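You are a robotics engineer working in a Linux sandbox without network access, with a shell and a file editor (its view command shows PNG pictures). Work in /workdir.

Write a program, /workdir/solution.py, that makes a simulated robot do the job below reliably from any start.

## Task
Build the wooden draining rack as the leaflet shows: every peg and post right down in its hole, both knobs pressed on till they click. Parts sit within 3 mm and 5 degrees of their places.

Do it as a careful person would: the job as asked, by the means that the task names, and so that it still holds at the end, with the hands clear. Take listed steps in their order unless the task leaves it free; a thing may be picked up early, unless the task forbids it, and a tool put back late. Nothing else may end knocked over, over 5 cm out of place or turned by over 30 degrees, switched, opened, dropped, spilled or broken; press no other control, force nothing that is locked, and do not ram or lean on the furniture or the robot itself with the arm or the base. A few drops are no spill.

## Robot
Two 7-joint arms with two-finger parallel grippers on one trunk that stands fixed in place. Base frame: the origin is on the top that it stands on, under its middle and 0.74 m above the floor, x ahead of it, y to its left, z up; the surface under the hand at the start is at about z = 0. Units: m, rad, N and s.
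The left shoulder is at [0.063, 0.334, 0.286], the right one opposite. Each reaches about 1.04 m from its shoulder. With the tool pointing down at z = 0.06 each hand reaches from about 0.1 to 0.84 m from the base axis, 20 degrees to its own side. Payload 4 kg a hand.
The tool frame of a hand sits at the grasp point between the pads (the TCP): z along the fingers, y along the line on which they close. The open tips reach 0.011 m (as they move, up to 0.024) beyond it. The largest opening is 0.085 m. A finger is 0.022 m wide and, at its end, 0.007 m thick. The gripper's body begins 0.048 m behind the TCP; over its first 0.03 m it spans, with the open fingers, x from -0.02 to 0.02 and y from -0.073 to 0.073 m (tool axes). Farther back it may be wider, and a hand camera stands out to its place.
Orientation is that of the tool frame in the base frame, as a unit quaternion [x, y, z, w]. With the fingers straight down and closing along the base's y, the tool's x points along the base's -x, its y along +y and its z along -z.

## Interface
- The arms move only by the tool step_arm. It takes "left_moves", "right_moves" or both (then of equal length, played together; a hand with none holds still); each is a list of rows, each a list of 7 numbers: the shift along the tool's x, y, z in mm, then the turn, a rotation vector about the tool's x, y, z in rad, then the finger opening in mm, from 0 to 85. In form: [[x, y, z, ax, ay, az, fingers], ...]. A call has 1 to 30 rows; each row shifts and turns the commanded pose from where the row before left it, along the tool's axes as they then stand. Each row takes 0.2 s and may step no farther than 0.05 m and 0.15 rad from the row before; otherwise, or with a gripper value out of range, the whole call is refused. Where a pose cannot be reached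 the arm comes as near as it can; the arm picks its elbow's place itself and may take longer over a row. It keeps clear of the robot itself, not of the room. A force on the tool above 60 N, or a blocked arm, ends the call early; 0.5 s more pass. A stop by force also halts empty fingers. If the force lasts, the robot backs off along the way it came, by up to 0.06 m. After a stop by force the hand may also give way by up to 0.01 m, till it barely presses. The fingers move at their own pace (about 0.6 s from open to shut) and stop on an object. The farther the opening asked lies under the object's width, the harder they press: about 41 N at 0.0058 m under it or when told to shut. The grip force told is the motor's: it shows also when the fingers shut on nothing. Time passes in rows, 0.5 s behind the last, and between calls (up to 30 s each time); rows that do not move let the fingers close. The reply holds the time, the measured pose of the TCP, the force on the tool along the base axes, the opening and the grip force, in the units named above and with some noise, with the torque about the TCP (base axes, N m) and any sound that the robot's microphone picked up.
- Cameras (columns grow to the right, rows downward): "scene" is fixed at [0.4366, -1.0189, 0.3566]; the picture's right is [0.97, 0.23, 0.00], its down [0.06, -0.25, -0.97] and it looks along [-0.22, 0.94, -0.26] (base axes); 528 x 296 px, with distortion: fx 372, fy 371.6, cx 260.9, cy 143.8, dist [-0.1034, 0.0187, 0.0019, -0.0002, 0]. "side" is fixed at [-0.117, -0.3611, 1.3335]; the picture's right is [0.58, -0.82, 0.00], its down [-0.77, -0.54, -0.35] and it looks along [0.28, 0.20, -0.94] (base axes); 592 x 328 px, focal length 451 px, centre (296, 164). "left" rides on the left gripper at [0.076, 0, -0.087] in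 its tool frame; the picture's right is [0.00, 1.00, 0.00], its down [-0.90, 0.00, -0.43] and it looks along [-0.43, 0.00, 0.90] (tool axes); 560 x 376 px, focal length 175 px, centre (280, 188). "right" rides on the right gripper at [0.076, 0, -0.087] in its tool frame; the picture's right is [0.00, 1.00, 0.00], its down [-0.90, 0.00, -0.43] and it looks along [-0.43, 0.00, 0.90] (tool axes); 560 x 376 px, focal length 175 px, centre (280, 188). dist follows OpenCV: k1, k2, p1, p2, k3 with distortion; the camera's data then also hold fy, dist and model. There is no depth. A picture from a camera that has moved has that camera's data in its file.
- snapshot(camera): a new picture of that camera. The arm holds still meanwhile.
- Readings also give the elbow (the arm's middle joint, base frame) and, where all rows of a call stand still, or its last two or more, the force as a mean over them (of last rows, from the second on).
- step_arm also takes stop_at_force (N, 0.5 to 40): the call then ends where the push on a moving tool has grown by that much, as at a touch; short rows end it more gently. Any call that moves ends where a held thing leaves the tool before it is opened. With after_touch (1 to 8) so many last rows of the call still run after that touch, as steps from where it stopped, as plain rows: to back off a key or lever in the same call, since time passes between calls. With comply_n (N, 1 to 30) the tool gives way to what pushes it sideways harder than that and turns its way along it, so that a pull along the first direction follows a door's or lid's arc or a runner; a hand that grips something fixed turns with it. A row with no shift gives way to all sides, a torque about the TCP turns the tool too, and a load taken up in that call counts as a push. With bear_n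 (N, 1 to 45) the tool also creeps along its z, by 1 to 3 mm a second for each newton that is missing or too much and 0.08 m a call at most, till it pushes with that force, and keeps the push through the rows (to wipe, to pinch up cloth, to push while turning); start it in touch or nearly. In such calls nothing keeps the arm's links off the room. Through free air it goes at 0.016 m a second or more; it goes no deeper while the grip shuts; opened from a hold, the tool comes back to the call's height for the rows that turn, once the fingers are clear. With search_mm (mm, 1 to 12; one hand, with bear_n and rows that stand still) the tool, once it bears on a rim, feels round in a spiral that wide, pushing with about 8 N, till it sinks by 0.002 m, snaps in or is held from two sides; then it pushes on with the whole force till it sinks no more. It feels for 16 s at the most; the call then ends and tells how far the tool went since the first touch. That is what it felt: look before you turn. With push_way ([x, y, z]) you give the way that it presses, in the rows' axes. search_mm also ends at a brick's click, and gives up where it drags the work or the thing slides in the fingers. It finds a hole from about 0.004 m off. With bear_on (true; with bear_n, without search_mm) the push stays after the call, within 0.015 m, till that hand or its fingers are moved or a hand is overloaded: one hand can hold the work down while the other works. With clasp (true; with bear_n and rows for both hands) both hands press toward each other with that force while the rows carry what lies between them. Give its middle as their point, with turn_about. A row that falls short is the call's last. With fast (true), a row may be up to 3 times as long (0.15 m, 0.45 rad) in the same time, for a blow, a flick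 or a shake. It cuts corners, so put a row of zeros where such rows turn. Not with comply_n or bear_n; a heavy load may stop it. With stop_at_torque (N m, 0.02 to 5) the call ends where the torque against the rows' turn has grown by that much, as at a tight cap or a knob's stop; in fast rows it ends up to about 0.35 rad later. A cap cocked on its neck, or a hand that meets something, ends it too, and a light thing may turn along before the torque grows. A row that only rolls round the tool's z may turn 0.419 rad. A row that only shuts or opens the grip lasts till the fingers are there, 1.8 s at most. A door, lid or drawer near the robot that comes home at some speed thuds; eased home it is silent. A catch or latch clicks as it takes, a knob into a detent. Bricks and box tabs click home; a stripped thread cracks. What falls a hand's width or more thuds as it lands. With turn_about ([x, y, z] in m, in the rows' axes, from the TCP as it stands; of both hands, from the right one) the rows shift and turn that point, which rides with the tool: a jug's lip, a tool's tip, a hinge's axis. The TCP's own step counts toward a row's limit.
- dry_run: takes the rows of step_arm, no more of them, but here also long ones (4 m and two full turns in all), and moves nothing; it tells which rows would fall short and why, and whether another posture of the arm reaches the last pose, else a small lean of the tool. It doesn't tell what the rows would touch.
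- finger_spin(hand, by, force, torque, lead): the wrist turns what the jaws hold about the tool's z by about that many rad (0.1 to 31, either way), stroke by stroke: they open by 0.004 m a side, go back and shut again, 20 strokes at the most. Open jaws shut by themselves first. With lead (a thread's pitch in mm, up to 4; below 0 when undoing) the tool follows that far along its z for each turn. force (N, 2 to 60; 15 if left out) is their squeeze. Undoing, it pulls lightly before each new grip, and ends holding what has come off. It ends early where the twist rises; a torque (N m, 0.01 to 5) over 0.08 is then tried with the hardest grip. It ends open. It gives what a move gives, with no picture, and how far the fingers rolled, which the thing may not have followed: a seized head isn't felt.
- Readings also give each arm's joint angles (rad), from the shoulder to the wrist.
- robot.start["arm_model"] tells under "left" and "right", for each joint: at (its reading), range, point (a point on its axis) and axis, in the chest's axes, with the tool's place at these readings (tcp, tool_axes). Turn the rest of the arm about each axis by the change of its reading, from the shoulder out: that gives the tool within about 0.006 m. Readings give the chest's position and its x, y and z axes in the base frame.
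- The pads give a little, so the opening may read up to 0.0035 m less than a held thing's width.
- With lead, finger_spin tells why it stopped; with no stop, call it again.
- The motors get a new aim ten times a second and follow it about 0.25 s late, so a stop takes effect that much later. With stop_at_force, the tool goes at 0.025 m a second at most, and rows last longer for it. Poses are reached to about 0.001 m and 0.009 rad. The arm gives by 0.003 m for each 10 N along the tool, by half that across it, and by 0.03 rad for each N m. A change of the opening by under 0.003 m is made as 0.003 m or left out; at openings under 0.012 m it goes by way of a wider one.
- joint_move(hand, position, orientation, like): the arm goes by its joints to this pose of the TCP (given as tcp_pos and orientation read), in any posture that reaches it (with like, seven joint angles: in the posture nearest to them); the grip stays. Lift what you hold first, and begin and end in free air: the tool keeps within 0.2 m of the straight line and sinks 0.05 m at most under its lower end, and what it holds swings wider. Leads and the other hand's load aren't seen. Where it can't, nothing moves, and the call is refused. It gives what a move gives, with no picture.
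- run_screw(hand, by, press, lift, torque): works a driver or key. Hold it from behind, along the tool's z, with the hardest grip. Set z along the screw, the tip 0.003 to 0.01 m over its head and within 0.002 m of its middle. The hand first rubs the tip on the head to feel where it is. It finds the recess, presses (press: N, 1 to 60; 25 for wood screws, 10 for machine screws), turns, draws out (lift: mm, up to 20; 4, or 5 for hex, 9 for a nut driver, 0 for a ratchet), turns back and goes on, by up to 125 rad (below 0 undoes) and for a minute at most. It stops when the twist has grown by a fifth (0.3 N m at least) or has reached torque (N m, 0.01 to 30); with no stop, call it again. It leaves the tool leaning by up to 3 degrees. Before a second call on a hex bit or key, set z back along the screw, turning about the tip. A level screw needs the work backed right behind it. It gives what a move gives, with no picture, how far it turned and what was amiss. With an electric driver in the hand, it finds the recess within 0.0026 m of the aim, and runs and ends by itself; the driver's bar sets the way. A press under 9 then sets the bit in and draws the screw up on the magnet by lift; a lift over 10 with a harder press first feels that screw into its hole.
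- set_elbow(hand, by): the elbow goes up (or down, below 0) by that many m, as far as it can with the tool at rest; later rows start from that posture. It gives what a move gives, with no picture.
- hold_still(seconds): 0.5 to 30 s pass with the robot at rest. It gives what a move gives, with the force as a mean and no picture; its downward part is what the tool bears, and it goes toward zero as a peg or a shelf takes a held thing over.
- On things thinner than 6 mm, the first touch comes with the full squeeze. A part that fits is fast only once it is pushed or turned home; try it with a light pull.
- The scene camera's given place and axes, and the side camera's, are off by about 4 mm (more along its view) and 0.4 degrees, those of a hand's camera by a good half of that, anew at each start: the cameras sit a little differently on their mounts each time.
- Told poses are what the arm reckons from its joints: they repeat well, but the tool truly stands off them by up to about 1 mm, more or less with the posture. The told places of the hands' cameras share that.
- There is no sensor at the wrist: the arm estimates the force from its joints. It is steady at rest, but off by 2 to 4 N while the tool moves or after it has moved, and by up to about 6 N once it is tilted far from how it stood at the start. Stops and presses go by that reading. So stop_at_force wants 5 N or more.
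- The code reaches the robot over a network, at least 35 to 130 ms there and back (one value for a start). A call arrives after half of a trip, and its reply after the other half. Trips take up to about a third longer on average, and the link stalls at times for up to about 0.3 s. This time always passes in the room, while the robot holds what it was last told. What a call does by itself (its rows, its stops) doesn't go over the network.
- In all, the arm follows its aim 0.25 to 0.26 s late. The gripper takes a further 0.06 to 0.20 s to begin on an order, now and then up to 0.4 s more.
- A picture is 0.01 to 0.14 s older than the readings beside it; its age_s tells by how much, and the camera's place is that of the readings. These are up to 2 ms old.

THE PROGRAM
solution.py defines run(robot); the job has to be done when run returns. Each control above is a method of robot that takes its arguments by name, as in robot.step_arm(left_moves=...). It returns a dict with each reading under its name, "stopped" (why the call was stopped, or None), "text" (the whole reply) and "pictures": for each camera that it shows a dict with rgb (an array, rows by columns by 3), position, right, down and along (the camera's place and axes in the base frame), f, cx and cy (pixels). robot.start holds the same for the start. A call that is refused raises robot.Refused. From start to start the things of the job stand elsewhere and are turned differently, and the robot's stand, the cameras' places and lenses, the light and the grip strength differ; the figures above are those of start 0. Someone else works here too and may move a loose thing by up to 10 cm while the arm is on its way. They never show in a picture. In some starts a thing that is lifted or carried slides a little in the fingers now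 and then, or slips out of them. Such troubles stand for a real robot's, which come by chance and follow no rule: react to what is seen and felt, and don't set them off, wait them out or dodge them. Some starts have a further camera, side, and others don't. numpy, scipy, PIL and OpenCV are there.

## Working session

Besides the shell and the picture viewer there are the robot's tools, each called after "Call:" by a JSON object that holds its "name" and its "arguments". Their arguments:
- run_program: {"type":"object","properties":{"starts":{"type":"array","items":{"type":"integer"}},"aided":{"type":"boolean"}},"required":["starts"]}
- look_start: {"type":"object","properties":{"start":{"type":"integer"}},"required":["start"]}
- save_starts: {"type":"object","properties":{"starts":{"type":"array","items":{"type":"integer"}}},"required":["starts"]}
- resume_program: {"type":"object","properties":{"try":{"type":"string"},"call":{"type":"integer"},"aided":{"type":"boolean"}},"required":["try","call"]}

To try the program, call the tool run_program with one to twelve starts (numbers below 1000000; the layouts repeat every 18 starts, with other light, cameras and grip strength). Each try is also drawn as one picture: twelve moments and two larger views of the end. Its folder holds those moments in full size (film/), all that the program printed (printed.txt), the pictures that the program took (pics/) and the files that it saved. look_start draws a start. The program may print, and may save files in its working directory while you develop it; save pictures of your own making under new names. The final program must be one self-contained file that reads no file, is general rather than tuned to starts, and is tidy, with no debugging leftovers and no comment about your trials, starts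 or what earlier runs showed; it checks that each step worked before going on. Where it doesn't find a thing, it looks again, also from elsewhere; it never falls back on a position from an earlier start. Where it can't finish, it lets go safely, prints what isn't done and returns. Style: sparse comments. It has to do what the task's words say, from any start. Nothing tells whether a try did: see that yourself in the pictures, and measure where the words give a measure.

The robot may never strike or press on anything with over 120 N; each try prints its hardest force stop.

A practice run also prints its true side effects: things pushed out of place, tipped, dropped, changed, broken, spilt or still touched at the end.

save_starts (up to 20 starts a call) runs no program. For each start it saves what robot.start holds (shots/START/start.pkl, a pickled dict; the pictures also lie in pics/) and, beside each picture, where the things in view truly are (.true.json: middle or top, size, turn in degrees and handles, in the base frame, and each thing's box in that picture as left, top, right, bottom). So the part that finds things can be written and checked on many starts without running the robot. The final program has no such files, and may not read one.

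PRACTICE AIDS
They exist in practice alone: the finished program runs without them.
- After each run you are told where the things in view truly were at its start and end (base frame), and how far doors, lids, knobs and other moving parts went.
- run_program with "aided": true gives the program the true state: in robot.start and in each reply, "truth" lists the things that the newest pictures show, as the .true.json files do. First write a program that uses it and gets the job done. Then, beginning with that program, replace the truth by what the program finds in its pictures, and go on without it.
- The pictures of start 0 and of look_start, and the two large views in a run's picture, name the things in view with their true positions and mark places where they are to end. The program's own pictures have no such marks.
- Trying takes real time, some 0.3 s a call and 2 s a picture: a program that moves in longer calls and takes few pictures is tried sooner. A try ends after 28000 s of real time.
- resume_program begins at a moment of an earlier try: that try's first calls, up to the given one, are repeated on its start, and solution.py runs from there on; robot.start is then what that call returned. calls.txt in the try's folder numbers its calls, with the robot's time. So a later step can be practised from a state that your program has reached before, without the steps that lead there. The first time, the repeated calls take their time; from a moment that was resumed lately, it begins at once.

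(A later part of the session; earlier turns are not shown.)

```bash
                            self.stances(arm, relief, kind.loose, middle, tilt, target, psi, 2, arm.cargo()) if cost < 30]
        for cost, pose in sorted(options, key=lambda o: o[0])[:20]:
            note('set', kind.name, cost, pose)
            path = self.way(arm, raised(pose, 0.015), then=[pose])
            if path is not None:
                self.fly(arm, path)
                return self.let_go(arm)
        raise Trouble('there is no place to set the %s down' % kind.name)

    def let_go(self, arm):
        """Lowers the held part till something bears it, and lets go."""
        part = arm.load
        arm.shift(-(part.at(part.kind.corners)[:, 2].min() + 0.006) * UP, 0.002, stop_at_force=6)
        arm.carry(None)
        arm.grip(part.kind.loose)
        arm.shift(max(part.top + 0.04 - arm.tcp[2], 0.02) * UP, 0.015)

    def shoves(self, part, level, nooks):
        """Pushes that bring the part into the open, as start and stroke of the fingertips; the best come first."""
        spine, cloud, room = part.at(part.kind.probes), part.at(part.kind.cloud), self.bench.room(part, level)
        yaw = np.arctan2(*(spine[-1] - spine[0])[1::-1])
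        on_edge, options = part.kind is BAR and part.lean > 1, []
        for way in lift(heading(yaw + np.pi / 4 * np.array([2, 6] if on_edge else [0, 4, 2, 6, 1, 3, 5, 7])), 0.0):
            across = np.cross(UP, way)
            behind = ((cloud - part.middle) @ way)[abs((cloud - part.middle) @ across) < 0.015].min() - 0.019
            for stroke in (0.03,) if on_edge else (0.03, 0.06, 0.1, 0.15):
                if nooks.overlap(np.vstack([spine + s * way for s in np.arange(0.012, stroke + 0.01, 0.006)]), 0.002) > 0:
                    break
                gain = min(room[FINE.index(spine + stroke * way)].max(), 0.05) - 0.1 * stroke - 1e-5 * len(options)
                for aside in (0.0, -0.006, 0.006):
                    start = lift(part.middle + behind * way + aside * across, level + (0.018 if on_edge else 0.002))
                    options.append((gain, start, (stroke + 0.01) * way))
        return [o[1:] for o in sorted(options, key=lambda o: -o[0])]

    def shove(self, part):
        level = self.bench.level(part.middle)
        nooks, sky = self.bench.nooks(part, level), self.bench.relief(part)
        for start, stroke in self.shoves(part, level, nooks):
            psi, options = np.arctan2(stroke[1], stroke[0]) + np.arange(8) * np.pi / 4, []
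            for arm, tilt in itertools.product(self.arms, (0.0, 0.3, -0.3, 0.6, -0.6, -0.9)):
                tip = finger_reach(0.0) * UP
                point = start + (gripper_depth(0.0, tilt) - tip[2] * np.cos(tilt)) * UP
                options += [(cost + 2 * abs(tilt) + (arm is not self.active), arm, pose)
                            for cost, pose in self.stances(arm, nooks, 0.0, tip, tilt, point, psi, 4) if cost < 30]
            for cost, arm, pose in sorted(options, key=lambda o: o[0]):
                lane = pose + np.linspace(0, 1, 12)[:, None] * np.r_[stroke, 0, 0]
                if nooks.overlap(spread(nooks.hand(0.0, pose[4]), lane), 0.002).max() > 0:
                    continue
                out = way_out(nooks, sky, pose, 0.0, NOTHING)
                path = None if out is None else self.way(arm, out, then=[pose, lane[-1]])
                if path is not None:
                    note('shove', part.kind.name, cost, arm.name, pose, stroke)
                    self.fly(arm, path, 0.0)
                    arm.shift(pose[:3] - arm.tcp, 0.01, stop_at_force=8)
                    if norm(arm.tcp - pose[:3]) < 0.004:
                        arm.shift(stroke, 0.01, stop_at_force=10)
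                        part.origin = part.origin + lift(arm.tcp - pose[:3], 0.0)
                        arm.shift(pose[:3] + 0.002 * UP - arm.tcp, 0.01, stop_at_force=12)
                    arm.shift(out[:3] - arm.tcp, 0.01, stop_at_force=12)
                    return
        raise Lost('no hand gets at the %s' % part.kind.name)

    def tidy(self, part):
        """One step toward having the part stand free on the table. Returns the part that it moved."""
        bench = self.bench
        spine = part.at(part.kind.probes)
        near = {p: norm(spine[:, :2] - p.origin[:2]).min() - part.kind.width / 2 for p in bench.rods
                if p.kind is PEG and p is not part and p.lean < 0.05}
        blockers = sorted([p for p in near if near[p] < 0.05], key=near.get)
        if any(p in bench.base.riders for p in blockers):
            blockers = [p for p in bench.base.riders if p.kind is PEG][-1:]
        for thing in [part] + blockers:
            arm = self.take(thing)
            if arm:
                self.set_down(arm)
                return thing
        self.shove(part)
        return part
E
cat > e10.py <<'E'
from ed import *
sub(A,"class Arm:",'''class Lost(Exception):
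    """The job cannot be finished."""


class Arm:''')
cut(J,"OUTLOOKS =","\n\ndef foot_in_hand","")
sub(J,"POKES = [(0, 0)] * 2 + [r * heading(a) for r in (0.0018, 0.0033) for a in (0, 2.1, 4.2, 1.05, 3.15, 5.25)]\n",
"POKES = [(0, 0)] * 2 + [r * heading(a + 580 * r) for r in (0.0018, 0.0036) for a in (0, 2.1, 4.2)]\n")
cut(J,"class Job:","    def grasps(",'''class Job(Tidier):
    def __init__(self, robot):
        super().__init__(robot)
        knob_level = RAIL_LEVEL + RAIL[2]
        self.steps = ([(POST, self.plug, lift(hole, HOLE_FLOOR)) for hole in POST_HOLES]
                      + [(BAR, self.fit_rail, lift(np.mean(POST_HOLES, 0), RAIL_LEVEL))]
                      + [(KNOB, self.fit_knob, lift(hole, knob_level)) for hole in POST_HOLES]
                      + [(PEG, self.plug, lift(hole, HOLE_FLOOR)) for hole in PEG_HOLES]
                      + [(POT, self.plug, lift(POT_HOLE, HOLE_FLOOR))])
        self.doubted = []

    # ---- picking up

''')
cut(J,"            puts = self.stances(","        return options",'''            puts = self.stances(arm, relief, kind.loose, offset, tilt, seat, self.headings(part, self.bench.base),
                                mark=over_rim(seat))
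            for opening in (kind.opening, kind.width + 0.008):
                picks = self.stances(arm, relief, opening, offset, tilt, part.origin, self.headings(part, part),
                                     mark=over_rim(part.origin))
                extra = 0.35 * rank + 0.7 * (arm is not self.active) + 60 * along + 300 * (kind.opening - opening)
                options += [Grasp(a + b + extra, arm, opening, pick, put) for a, pick in picks for b, put in puts if a < 30]
''')
sub(J,"@dataclasses.dataclass","""def over_rim(foot):
    return lift(foot, max(foot[2], BASE[2]) + HOVER)


@dataclasses.dataclass""")
sub(J,"    # ---- picking up\n\n    def hover","    def hover")
cut(J,"        raise Trouble('no hand can bring the","    def gauge(",'''        return None, None

    def pick(self, part, seat):
        """Picks up an upright part so that it can go to the seat, and tells whether a hand could."""
        grasp, path = self.approach(part, seat)
        if grasp is None:
            return False
        arm, pick, before = grasp.arm, grasp.pick, part.pose
        stand = self.bench.holder if part in self.bench.holder.riders else None if part in self.bench.rods else part
        self.fly(arm, path, grasp.opening, stand)
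        if stand:
            self.sight(arm, stand)
        swing = wrap(part.pose[2] - before[2])
        pick = np.r_[part.origin[:2] + turn(pick[:2] - before[:2], swing), pick[2], pick[3] + swing, pick[4]]
        arm.follow([np.r_[pick[:2], arm.tcp[2], pick[3:]]])
        if arm.shift(pick[:3] - arm.tcp, stop_at_force=8):
            raise Trouble('the hand met something on its way to the %s' % part.kind.name, stand or part, part)
        self.grip(arm, part, grasp.opening)
        arm.shift(0.025 * UP, 0.01)
        return True

    # ---- putting in

    def deliver(self, arm, spot, height):
        """Carries the held part upright to a height over a spot given in the base's frame."""
        part, base = arm.load, self.bench.base
        offset, up = arm.hold[0], arm.hold[1][:, 2]
        for _, put in self.stances(arm, self.bench.relief(part), part.kind.loose, offset, np.arctan2(-up[0], -up[2]),
                                   base.at(spot), self.headings(part, base), 5, mark=over_rim(base.at(spot))):
            path = self.way(arm, raised(put, height - spot[2]), then=[put])
            if path is not None:
                return self.fly(arm, path, watch=base)
        raise Trouble('the %s cannot be brought to its place' % part.kind.name, part)

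    def nudge(self, arm, target):
        """Brings the foot of the held part to the target, and tells whether it met something on the way."""
        for _ in range(5):
            miss = target - arm.load.origin
            if norm(miss[:2]) < 0.0005 and abs(miss[2]) < 0.002:
                break
            if arm.shift(miss * (1, 1, abs(miss[2]) > 0.002), stop_at_force=8):
                return True
        return False

''')
s=open(J).read()
s=s.replace("self.sight_base(arm)","self.sight(arm, self.bench.base)")
open(J,'w').write(s)
cut(J,"        part = arm.load\n        for _ in range(2):\n            move, agree","            note('   gauge'","""        part = arm.load
        near = norm((view.pos - part.origin)[:2])
        view = view.close_up() if part.kind is KNOB else view.without(
            [p for p in self.bench.base.riders if p.kind is BAR or norm((view.pos - p.origin)[:2]) < near])
        for reach in reaches:
            move, agree = trace(view, part, reach, high=0.025)
""")
sub(J,"def gauge(self, arm, view, reach):","def gauge(self, arm, view, *reaches):")
sub(J,"                return\n            reach *= 2.5\n","                return\n")
sub(J,"""        self.sight(arm, self.bench.base)
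        if self.nudge(arm, base.at(lift(spot, rim + HOVER))):""","""        self.gauge(arm, self.sight(arm, base), 0.006)
        if self.nudge(arm, base.at(lift(spot, rim + HOVER))):""")
sub(J,"self.gauge(arm, arm.look(), 0.006)","self.gauge(arm, arm.look(), 0.006, 0.015)")
sub(J,"self.gauge(arm, self.sight(arm, self.bench.base), 0.005)","self.gauge(arm, self.sight(arm, self.bench.base), 0.005, 0.012)")
sub(J,"does not go into its hole' % part.kind.name)","does not go into its hole' % part.kind.name, part)")
sub(J,"does not go onto the posts')","does not go onto the posts', rail)")
sub(J,"does not go onto its post')","does not go onto its post', knob)")
cut(J,"        move, agree = trace(self.sight","\n    def fit_rail","""        move, agree = trace(self.sight(arm, self.bench.base), part, 0.003, 0.025, 0.06)
        note('   check', move * 1000, agree)
        if abs(excess) > 0.003 and part.kind is not POT and abs(self.tamp(part, 25)) > 0.003:
            self.bench.base.riders.remove(part)
            raise Trouble('the %s is not right down in its hole' % part.kind.name, part)
""")
sub(J,"            raise Trouble('the knob does not click')","            self.bench.base.riders.remove(knob)\n            raise Trouble('the knob does not click', knob)")
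sub(J,"        arm.heard = ''\n        for attempt","        for each in self.arms:\n            each.heard = ''\n        for attempt")
cut(J,"    def steps(self):",None,'''    def to_do(self):
        base = self.bench.base
        return [s for s in self.steps if not any(norm(p.origin - base.at(s[2])) < 0.005 for p in base.riders)]

    def clear_up_doubt(self, part):
        """Looks for the part afresh; one that is in a hand is set down first."""
        bench = self.bench
        for arm in self.arms:
            if arm.load is part:
                self.set_down(arm)
        stand = next((s for s in (bench.base, bench.holder) if part in s.riders), None)
        before = part.origin, part.axes
        seats = [bench.base.at(spot) for kind, _, spot in self.to_do()[:1] if kind is part.kind]
        self.seek(part, self.doubted, seats + [part.origin] * bool(stand))
        if stand and norm(part.origin - before[0]) < 0.004 and part.lean < 0.05:
            part.origin, part.axes = before
        elif stand:
            stand.riders.remove(part)
        bench.confirmed.append(part)

    def survey(self):
        """Checks from above where the loose parts are."""
        views = sum(self.overlook(OUTLOOKS[0]).values(), [])
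        self.doubted += self.bench.find_all(views, self.held() + self.bench.astray()) + self.bench.astray()
        self.doubted = [p for p in self.doubted if p not in self.held()]

    def advance(self, kind, method, spot):
        """Fits the next part, or does one thing toward that."""
        bench = self.bench
        spare = [p for p in bench.others(*bench.base.riders) if p.kind is kind]
        part = (self.held() + bench.astray() + sorted(spare, key=lambda p: p in bench.holder.riders))[0]
        if part in self.held() and (part.kind is not kind or part is not self.bound):
            self.doubted.append(part)
        elif part in self.held() or part.kind is kind and part.lean < 0.05 and self.pick(part, bench.base.at(spot)):
            self.bound = part
            method(next(arm for arm in self.arms if arm.load), spot)
            bench.confirmed = []
        else:
            self.bound = None
            self.doubted.append(self.tidy(part))

    def inspect(self):
        bench = self.bench
        views = self.peer(bench.base.origin, 0.08, 0.27)
        bench.stayed(views, bench.base)
        self.doubted += [p for p in bench.base.riders if p not in bench.confirmed and not bench.shows(views, p)]
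        return not self.doubted

    def build(self):
        self.prepare()
        self.bound, shaken = None, False
        for _ in range(70):
            try:
                if shaken:
                    self.survey()
                    shaken = False
                while self.doubted:
                    self.clear_up_doubt(self.doubted[0])
                    self.doubted = [p for p in self.doubted if p is not self.doubted[0]]
                if self.to_do():
                    self.advance(*self.to_do()[0])
                elif self.inspect():
                    return
            except Trouble as trouble:
                print('Looking again:', trouble)
                note('TROUBLE', trouble)
                self.doubted += trouble.parts
                shaken = not trouble.parts
        raise Lost('too much went wrong')

    def withdraw(self):
        for arm in self.arms:
            if arm.load:
                with contextlib.suppress(Trouble):
                    self.set_down(arm)
            if arm.load:
                self.let_go(arm)
        if self.active:
            self.park(self.active)


def run(robot):
    job = Job(robot)
    try:
        job.build()
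    except (Lost, Trouble, robot.Refused) as reason:
        left = [kind.name for kind, _, _ in job.to_do()]
        print('Not done (%s). Still to fit: %s.' % (reason, ', '.join(left) or 'nothing, but the last check is missing'))
    with contextlib.suppress(Trouble, robot.Refused):
        job.withdraw()
''')
sub(G,"import copy\n","import contextlib\nimport copy\n")
E
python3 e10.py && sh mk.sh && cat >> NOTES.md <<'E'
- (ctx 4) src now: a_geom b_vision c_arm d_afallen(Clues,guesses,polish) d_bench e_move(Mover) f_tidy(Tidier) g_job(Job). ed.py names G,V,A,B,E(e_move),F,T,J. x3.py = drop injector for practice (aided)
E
cat > x3.py <<'E'

# practice only: opens the fingers during chosen carries
def _inject(robot):
    seed=int(abs(robot.start['left_tcp_pos'][0])*1e4+abs(robot.start['right_tcp_pos'][1])*1e4)+SALT; rng=np.random.default_rng(seed)
    todo={i for i in range(14) if rng.random()<RATE[min(i,5) if i<13 else 6]}
    note('PLANNED DROPS',sorted(todo))
    deliver,follow=Job.deliver,Arm.follow; armed=[False]
    def deliver2(self,arm,spot,height):
        i=[k for k,s in enumerate(self.steps) if s[2] is spot][0]
        armed[0]=i in todo; todo.discard(i)
        try: return deliver(self,arm,spot,height)
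        finally: armed[0]=False
    def follow2(arm,path,opening=None,**how):
        if not(armed[0] and arm.load): return follow(arm,path,opening,**how)
        armed[0]=False; part=arm.load; path=dense([arm.pose,*path]); k=int(len(path)*rng.random()**0.7)
        if k>3: follow(arm,path[:k-3])
        rest=dense([arm.pose,*path[max(k-3,0):k+2]]); rows=arm.rows(rest,0.0)
        for r in rows[-3:]: r[6]=part.kind.width*1000+12
        arm.opening=part.kind.width+0.012
        arm.send(rows,rest[-1,3]); arm.load=None
        note('DROP',part.kind.name,k,len(path),part.origin)
        arm.unwind(robot.hold_still(seconds=3))
        raise Trouble('the %s was dropped on purpose'%part.kind.name,part)
    Job.deliver,Arm.follow=deliver2,follow2
    seek=Mover.seek; snap=robot.snapshot; T=[]
    class R:
        def __getattr__(s,k): return getattr(robot,k)
        def snapshot(s,**k):
            r=snap(**k); T.extend(r.get('truth') or []); return r
    def seek2(self,part,*a):
        T.clear(); n0=NCALL[0]
        try: seek(self,part,*a)
        finally:
            name={PEG:'plate peg',POST:'rail post',KNOB:'rail knob',POT:'cutlery pot',BAR:'cloth rail'}.get(part.kind)
            known=np.array([p.middle for p in self.bench.parts if p is not part])
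            c=[t for t in T if t['name']==name and norm(known-t['centre']).min()>0.008]; t=c[-1] if c else None
            b=self.bench.base.pose
            note('SOUGHT',part.kind.name,'looks %d-%d'%(n0+1,NCALL[0]),'uv',turn(part.middle[:2]-b[:2],-b[2]),'z',part.middle[2],'lean %.0f'%np.degrees(part.lean),t and ('true',t['tilt'],'err',((part.middle-t['centre'])*1000).round().tolist()))
            if t:
                import json
                open('drops.jsonl','a').write(json.dumps(dict(part=self.bench.parts.index(part),at=list(part.middle),looks=list(range(n0+1,NCALL[0]+1)),truth=t))+'\n')
    Mover.seek=seek2
    return R()
_run=run
def run(robot):
    _run(_inject(robot))
    note('END',[k.name for k,_,_ in JOB[0].to_do()])
SALT=0; RATE=(0.4,0.4,0.4,0.5,0.5,0.3,0.5)
E
sh mk.sh x3.py && python3 t3.py 2>&1 | tail -3
```

```text
18 [] b 8 0.0 r 5 p 2 k 2 1 posts 5 4 t 6 | 19 [] b 4 -0.3 r 4 p 8 k 3 2 posts 3 3 t 5 | 23 [] b 3 0.1 r 2 p 5 k 1 1 posts 2 3 t 5 | 25 [] b 1 -0.1 r 2 p 4 k 1 2 posts 2 2 t 6 | 26 [] b 2 0.1 r 4 p 1 k 3 2 posts 1 1 t 5 | 30 [] b 1 0.3 r 2 p 1 k 2 1 posts 2 1 t 5 | 35 [] b 0 -0.6 r 2 p 3 k 1 1 posts 2 2 t 5 | 45 [] b 1 0.1 r 2 p 2 k 1 1 posts 1 0 t 5 | 18 [] b 8 0.1 r 5 p 1 k 2 1 posts 5 5 t 5 | 19 [] b 4 -0.2 r 6 p 9 k 3 2 posts 3 3 t 5 | 23 [] b 3 0.1 r 3 p 3 k 1 1 posts 1 2 t 5 | 24 [] b 1 0.5 r 1 p 5 k 1 2 posts 0 0 t 5 | 25 [] b 1 -0.1 r 3 p 3 k 2 1 posts 2 3 t 5 | 30 [] b 1 0.3 r 1 p 1 k 2 1 posts 2 1 t 5 | 101 [] b 2 0.2 r 3 p 6 k 5 1 posts 1 1 t 5 | 104 [] b 1 0.4 r 1 p 7 k 4 2 posts 2 2 t 5 | 108 [] b 5 -0.1 r 2 p 3 k 2 1 posts 3 3 t 5 | 113 [] b 1 0.2 r 2 p 2 k 2 5 posts 1 1 t 5 | 115 [] b 2 -0.3 r 1 p 4 k 4 4 posts 2 2 t 5 | 120 [] b 3 0.6 r 1 p 4 k 1 1 posts 1 1 t 5 | 104 [] b 1 0.4 r 1 p 8 k 2 2 posts 1 1 t 5 | 115 [] b 2 -0.3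 r 0 p 4 k 4 2 posts 2 2 t 5 | 120 [] b 3 0.5 r 3 p 4 k 2 1 posts 1 1 t 5 | 200 [] b 2 0.3 r 3 p 5 k 1 2 posts 3 3 t 5 | 201 [] b 1 0.4 r 1 p 3 k 1 3 posts 1 1 t 5 | 202 [] b 4 0.1 r 4 p 6 k 2 2 posts 2 3 t 5 | 204 [] b 2 0.1 r 2 p 4 k 2 2 posts 0 0 t 5 | 207 [] b 2 0.3 r 2 p 3 k 1 1 posts 0 1 t 5 | 
```

Call:
{"name": "run_program", "arguments": {"starts": [19,20], "aided": true}}

```text
start 19: the program ran to its end; ended at 3378 s after 2402 calls; force stops 0; side effects: none; picture: runs/018_start19/film.png
truly, at the start (base frame, m): rack base middle [0.323, -0.09, 0.015], turned -90.0 degrees; plate peg middle [0.233, 0.148, 0.056], turned -69.0 degrees; plate peg middle [0.217, 0.19, 0.056], turned -69.0 degrees; plate peg middle [0.275, 0.164, 0.056], turned -69.0 degrees; plate peg middle [0.259, 0.206, 0.056], turned -69.0 degrees; plate peg middle [0.317, 0.18, 0.056], turned -69.0 degrees; plate peg middle [0.301, 0.222, 0.056], turned -69.0 degrees; plate peg middle [0.359, 0.196, 0.056], turned -69.0 degrees; plate peg middle [0.343, 0.238, 0.056], turned -69.0 degrees; rail post middle [0.402, 0.212, 0.089], turned -69.0 degrees; rail post middle [0.385, 0.254, 0.089], turned -69.0 degrees; cloth rail middle [0.127, -0.064, 0.007], turned -99.0 degrees; cutlery pot middle [0.407, -0.29, 0.048], turned -175.0 degrees; rail knob middle [0.215, -0.272, 0.013], turned 31.0 degrees; rail knob middle [0.207, -0.394, 0.013], turned 158.0 degrees; rack leaflet middle [0.599, -0.065, 0.133], turned -89.0 degrees
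truly, at the end (base frame, m): rack base middle [0.323, -0.09, 0.015], turned -90.0 degrees; plate peg middle [0.286, -0.152, 0.032], turned 71.0 degrees; plate peg middle [0.277, -0.095, 0.058], turned 3.0 degrees; plate peg middle [0.277, 0.025, 0.058], turned 179.0 degrees; plate peg middle [0.277, -0.055, 0.058], turned -154.0 degrees; plate peg middle [0.335, -0.054, 0.058], turned 129.0 degrees; plate peg middle [0.335, -0.095, 0.058], turned 92.0 degrees; plate peg middle [0.335, 0.025, 0.058], turned 134.0 degrees; plate peg middle [0.335, -0.015, 0.058], turned -76.0 degrees; rail post middle [0.375, 0.038, 0.091], turned 37.0 degrees; rail post middle [0.375, -0.217, 0.091], turned 109.0 degrees; cloth rail middle [0.375, -0.09, 0.152], turned -90.0 degrees; cutlery pot middle [0.31, -0.196, 0.061], turned 145.0 degrees; rail knob middle [0.375, -0.217, 0.172], turned 126.0 degrees; rail knob middle [0.375, 0.038, 0.172], turned 14.0 degrees; base seal middle [0.288, -0.58, 0.023], turned -90.0 degrees
truly, parts that move: white pizza box right lid wing turns from 90 (shut) to 0 (open) degrees: 0 at the start, 0 to 0 on the way, 0 at the end; white pizza box lid flap turns from 90 (shut) to 0 (open) degrees: 0 at the start, 0 to 0 on the way, 0 at the end
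Looking again: the post was dropped on purpose
Looking again: the peg was dropped on purpose
Looking again: the peg was dropped on purpose
Looking again: the right hand met something
Looking again: the peg was dropped on purpose
Looking again: the pot was dropped on purpose
Looking again: the pot does not go into its hole
Looking again: the pot does not go into its hole
Looking again: the pot does not go into its hole
Looking again: the pot does not go into its hole
Looking again: the right arm was held up
Looking again: the right arm was held up
Looking again: the right arm was held up
Looking again: the right arm was held up
Looking again: the right arm was held up
Looking again: the right arm was held up
Looking again: the right arm was held up
Looking again: the right arm was held up
Looking again: the right arm was held up
Looking again: the right arm was held up
Looking again: the right arm was held up
Looking again: the right arm was held up
Looking again: the right arm was held up
Looking again: the right arm was held up
Looking again: the right arm was held up
Looking again: the right arm was held up
Looking again: the right arm was held up
Looking again: the right arm was held up
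Looking again: the right arm was held up
Looking again: the right arm was held up
Looking again: the right arm was held up
Looking again: the right arm was held up
Looking again: the right arm was held up
Looking again: the right arm was held up
Looking again: the right arm was held up
Looking again: the right arm was held up
Looking again: the right arm was held up
Looking again: the right arm was held up
Looking again: the right arm was held up
Looking again: the right arm was held up
Looking again: the right arm was held up
Looking again: the right arm was held up
Looking again: the right arm was held up
Looking again: the right arm was held up
Looking again: the right arm was held up
Looking again: the right arm was held up
Looking again: the right arm was held up
Looking again: the right arm was held up
Looking again: the right arm was held up
Looking again: the right arm was held up
Looking again: the right arm was held up
Not done (too much went wrong). Still to fit: peg.

start 20: the program ran to its end; ended at 347 s after 208 calls; force stops 0; side effects: none; picture: runs/018_start20/film.png
truly, at the start (base frame, m): rack base middle [0.3, 0.028, 0.015], turned -97.0 degrees; plate peg middle [0.171, 0.271, 0.056], turned -101.0 degrees; plate peg middle [0.179, 0.315, 0.056], turned -101.0 degrees; plate peg middle [0.215, 0.263, 0.056], turned -101.0 degrees; plate peg middle [0.223, 0.307, 0.056], turned -101.0 degrees; plate peg middle [0.259, 0.254, 0.056], turned -101.0 degrees; plate peg middle [0.268, 0.298, 0.056], turned -101.0 degrees; plate peg middle [0.303, 0.245, 0.056], turned -101.0 degrees; plate peg middle [0.312, 0.29, 0.056], turned -101.0 degrees; rail post middle [0.347, 0.237, 0.089], turned -101.0 degrees; rail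 post middle [0.356, 0.281, 0.089], turned -101.0 degrees; cloth rail middle [0.425, -0.033, 0.007], turned -91.0 degrees; cutlery pot middle [0.391, -0.286, 0.048], turned 116.0 degrees; rail knob middle [0.178, -0.15, 0.013], turned -140.0 degrees; rail knob middle [0.278, -0.219, 0.013], turned 14.0 degrees; rack leaflet middle [0.624, 0.032, 0.133], turned -90.0 degrees
truly, at the end (base frame, m): rack base middle [0.3, 0.028, 0.015], turned -97.0 degrees; plate peg middle [0.171, 0.271, 0.056], turned -101.0 degrees; plate peg middle [0.179, 0.315, 0.056], turned -101.0 degrees; plate peg middle [0.215, 0.263, 0.056], turned -101.0 degrees; plate peg middle [0.223, 0.307, 0.056], turned -101.0 degrees; plate peg middle [0.259, 0.254, 0.056], turned -101.0 degrees; plate peg middle [0.268, 0.298, 0.056], turned -101.0 degrees; plate peg middle [0.303, 0.245, 0.056], turned -101.0 degrees; plate peg middle [0.312, 0.29, 0.056], turned -101.0 degrees; rail post middle [0.367, 0.149, 0.091], turned -5.0 degrees; rail post middle [0.337, -0.105, 0.091], turned -149.0 degrees; cloth rail middle [0.353, 0.021, 0.152], turned -96.0 degrees; cutlery pot middle [0.391, -0.286, 0.048], turned 116.0 degrees; rail knob middle [0.276, -0.07, 0.023], turned -89.0 degrees; rail knob middle [0.278, -0.219, 0.013], turned 14.0 degrees; plinth ring middle [0.273, -0.765, 0.007], turned -90.0 degrees
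truly, parts that move: white pizza box lid flap turns from 90 (shut) to 0 (open) degrees: 0 at the start, 0 to 0 on the way, 0 at the end
Looking again: the rail was dropped on purpose
Looking again: the knob was dropped on purpose
Not done (no hand gets at the knob). Still to fit: knob, knob, peg, peg, peg, peg, peg, peg, peg, peg, pot.
```

```bash
cd /workdir && wc -l src/*.py dbg.py x3.py && cat mk.sh
```

```text
  222 src/a_geom.py
  326 src/b_vision.py
  251 src/c_arm.py
  134 src/d_afallen.py
  254 src/d_bench.py
  170 src/e_move.py
  175 src/f_tidy.py
  370 src/g_job.py
   32 dbg.py
   48 x3.py
 1982 total
cat src/*.py dbg.py $1 > solution.py && python3 -m py_compile solution.py
```

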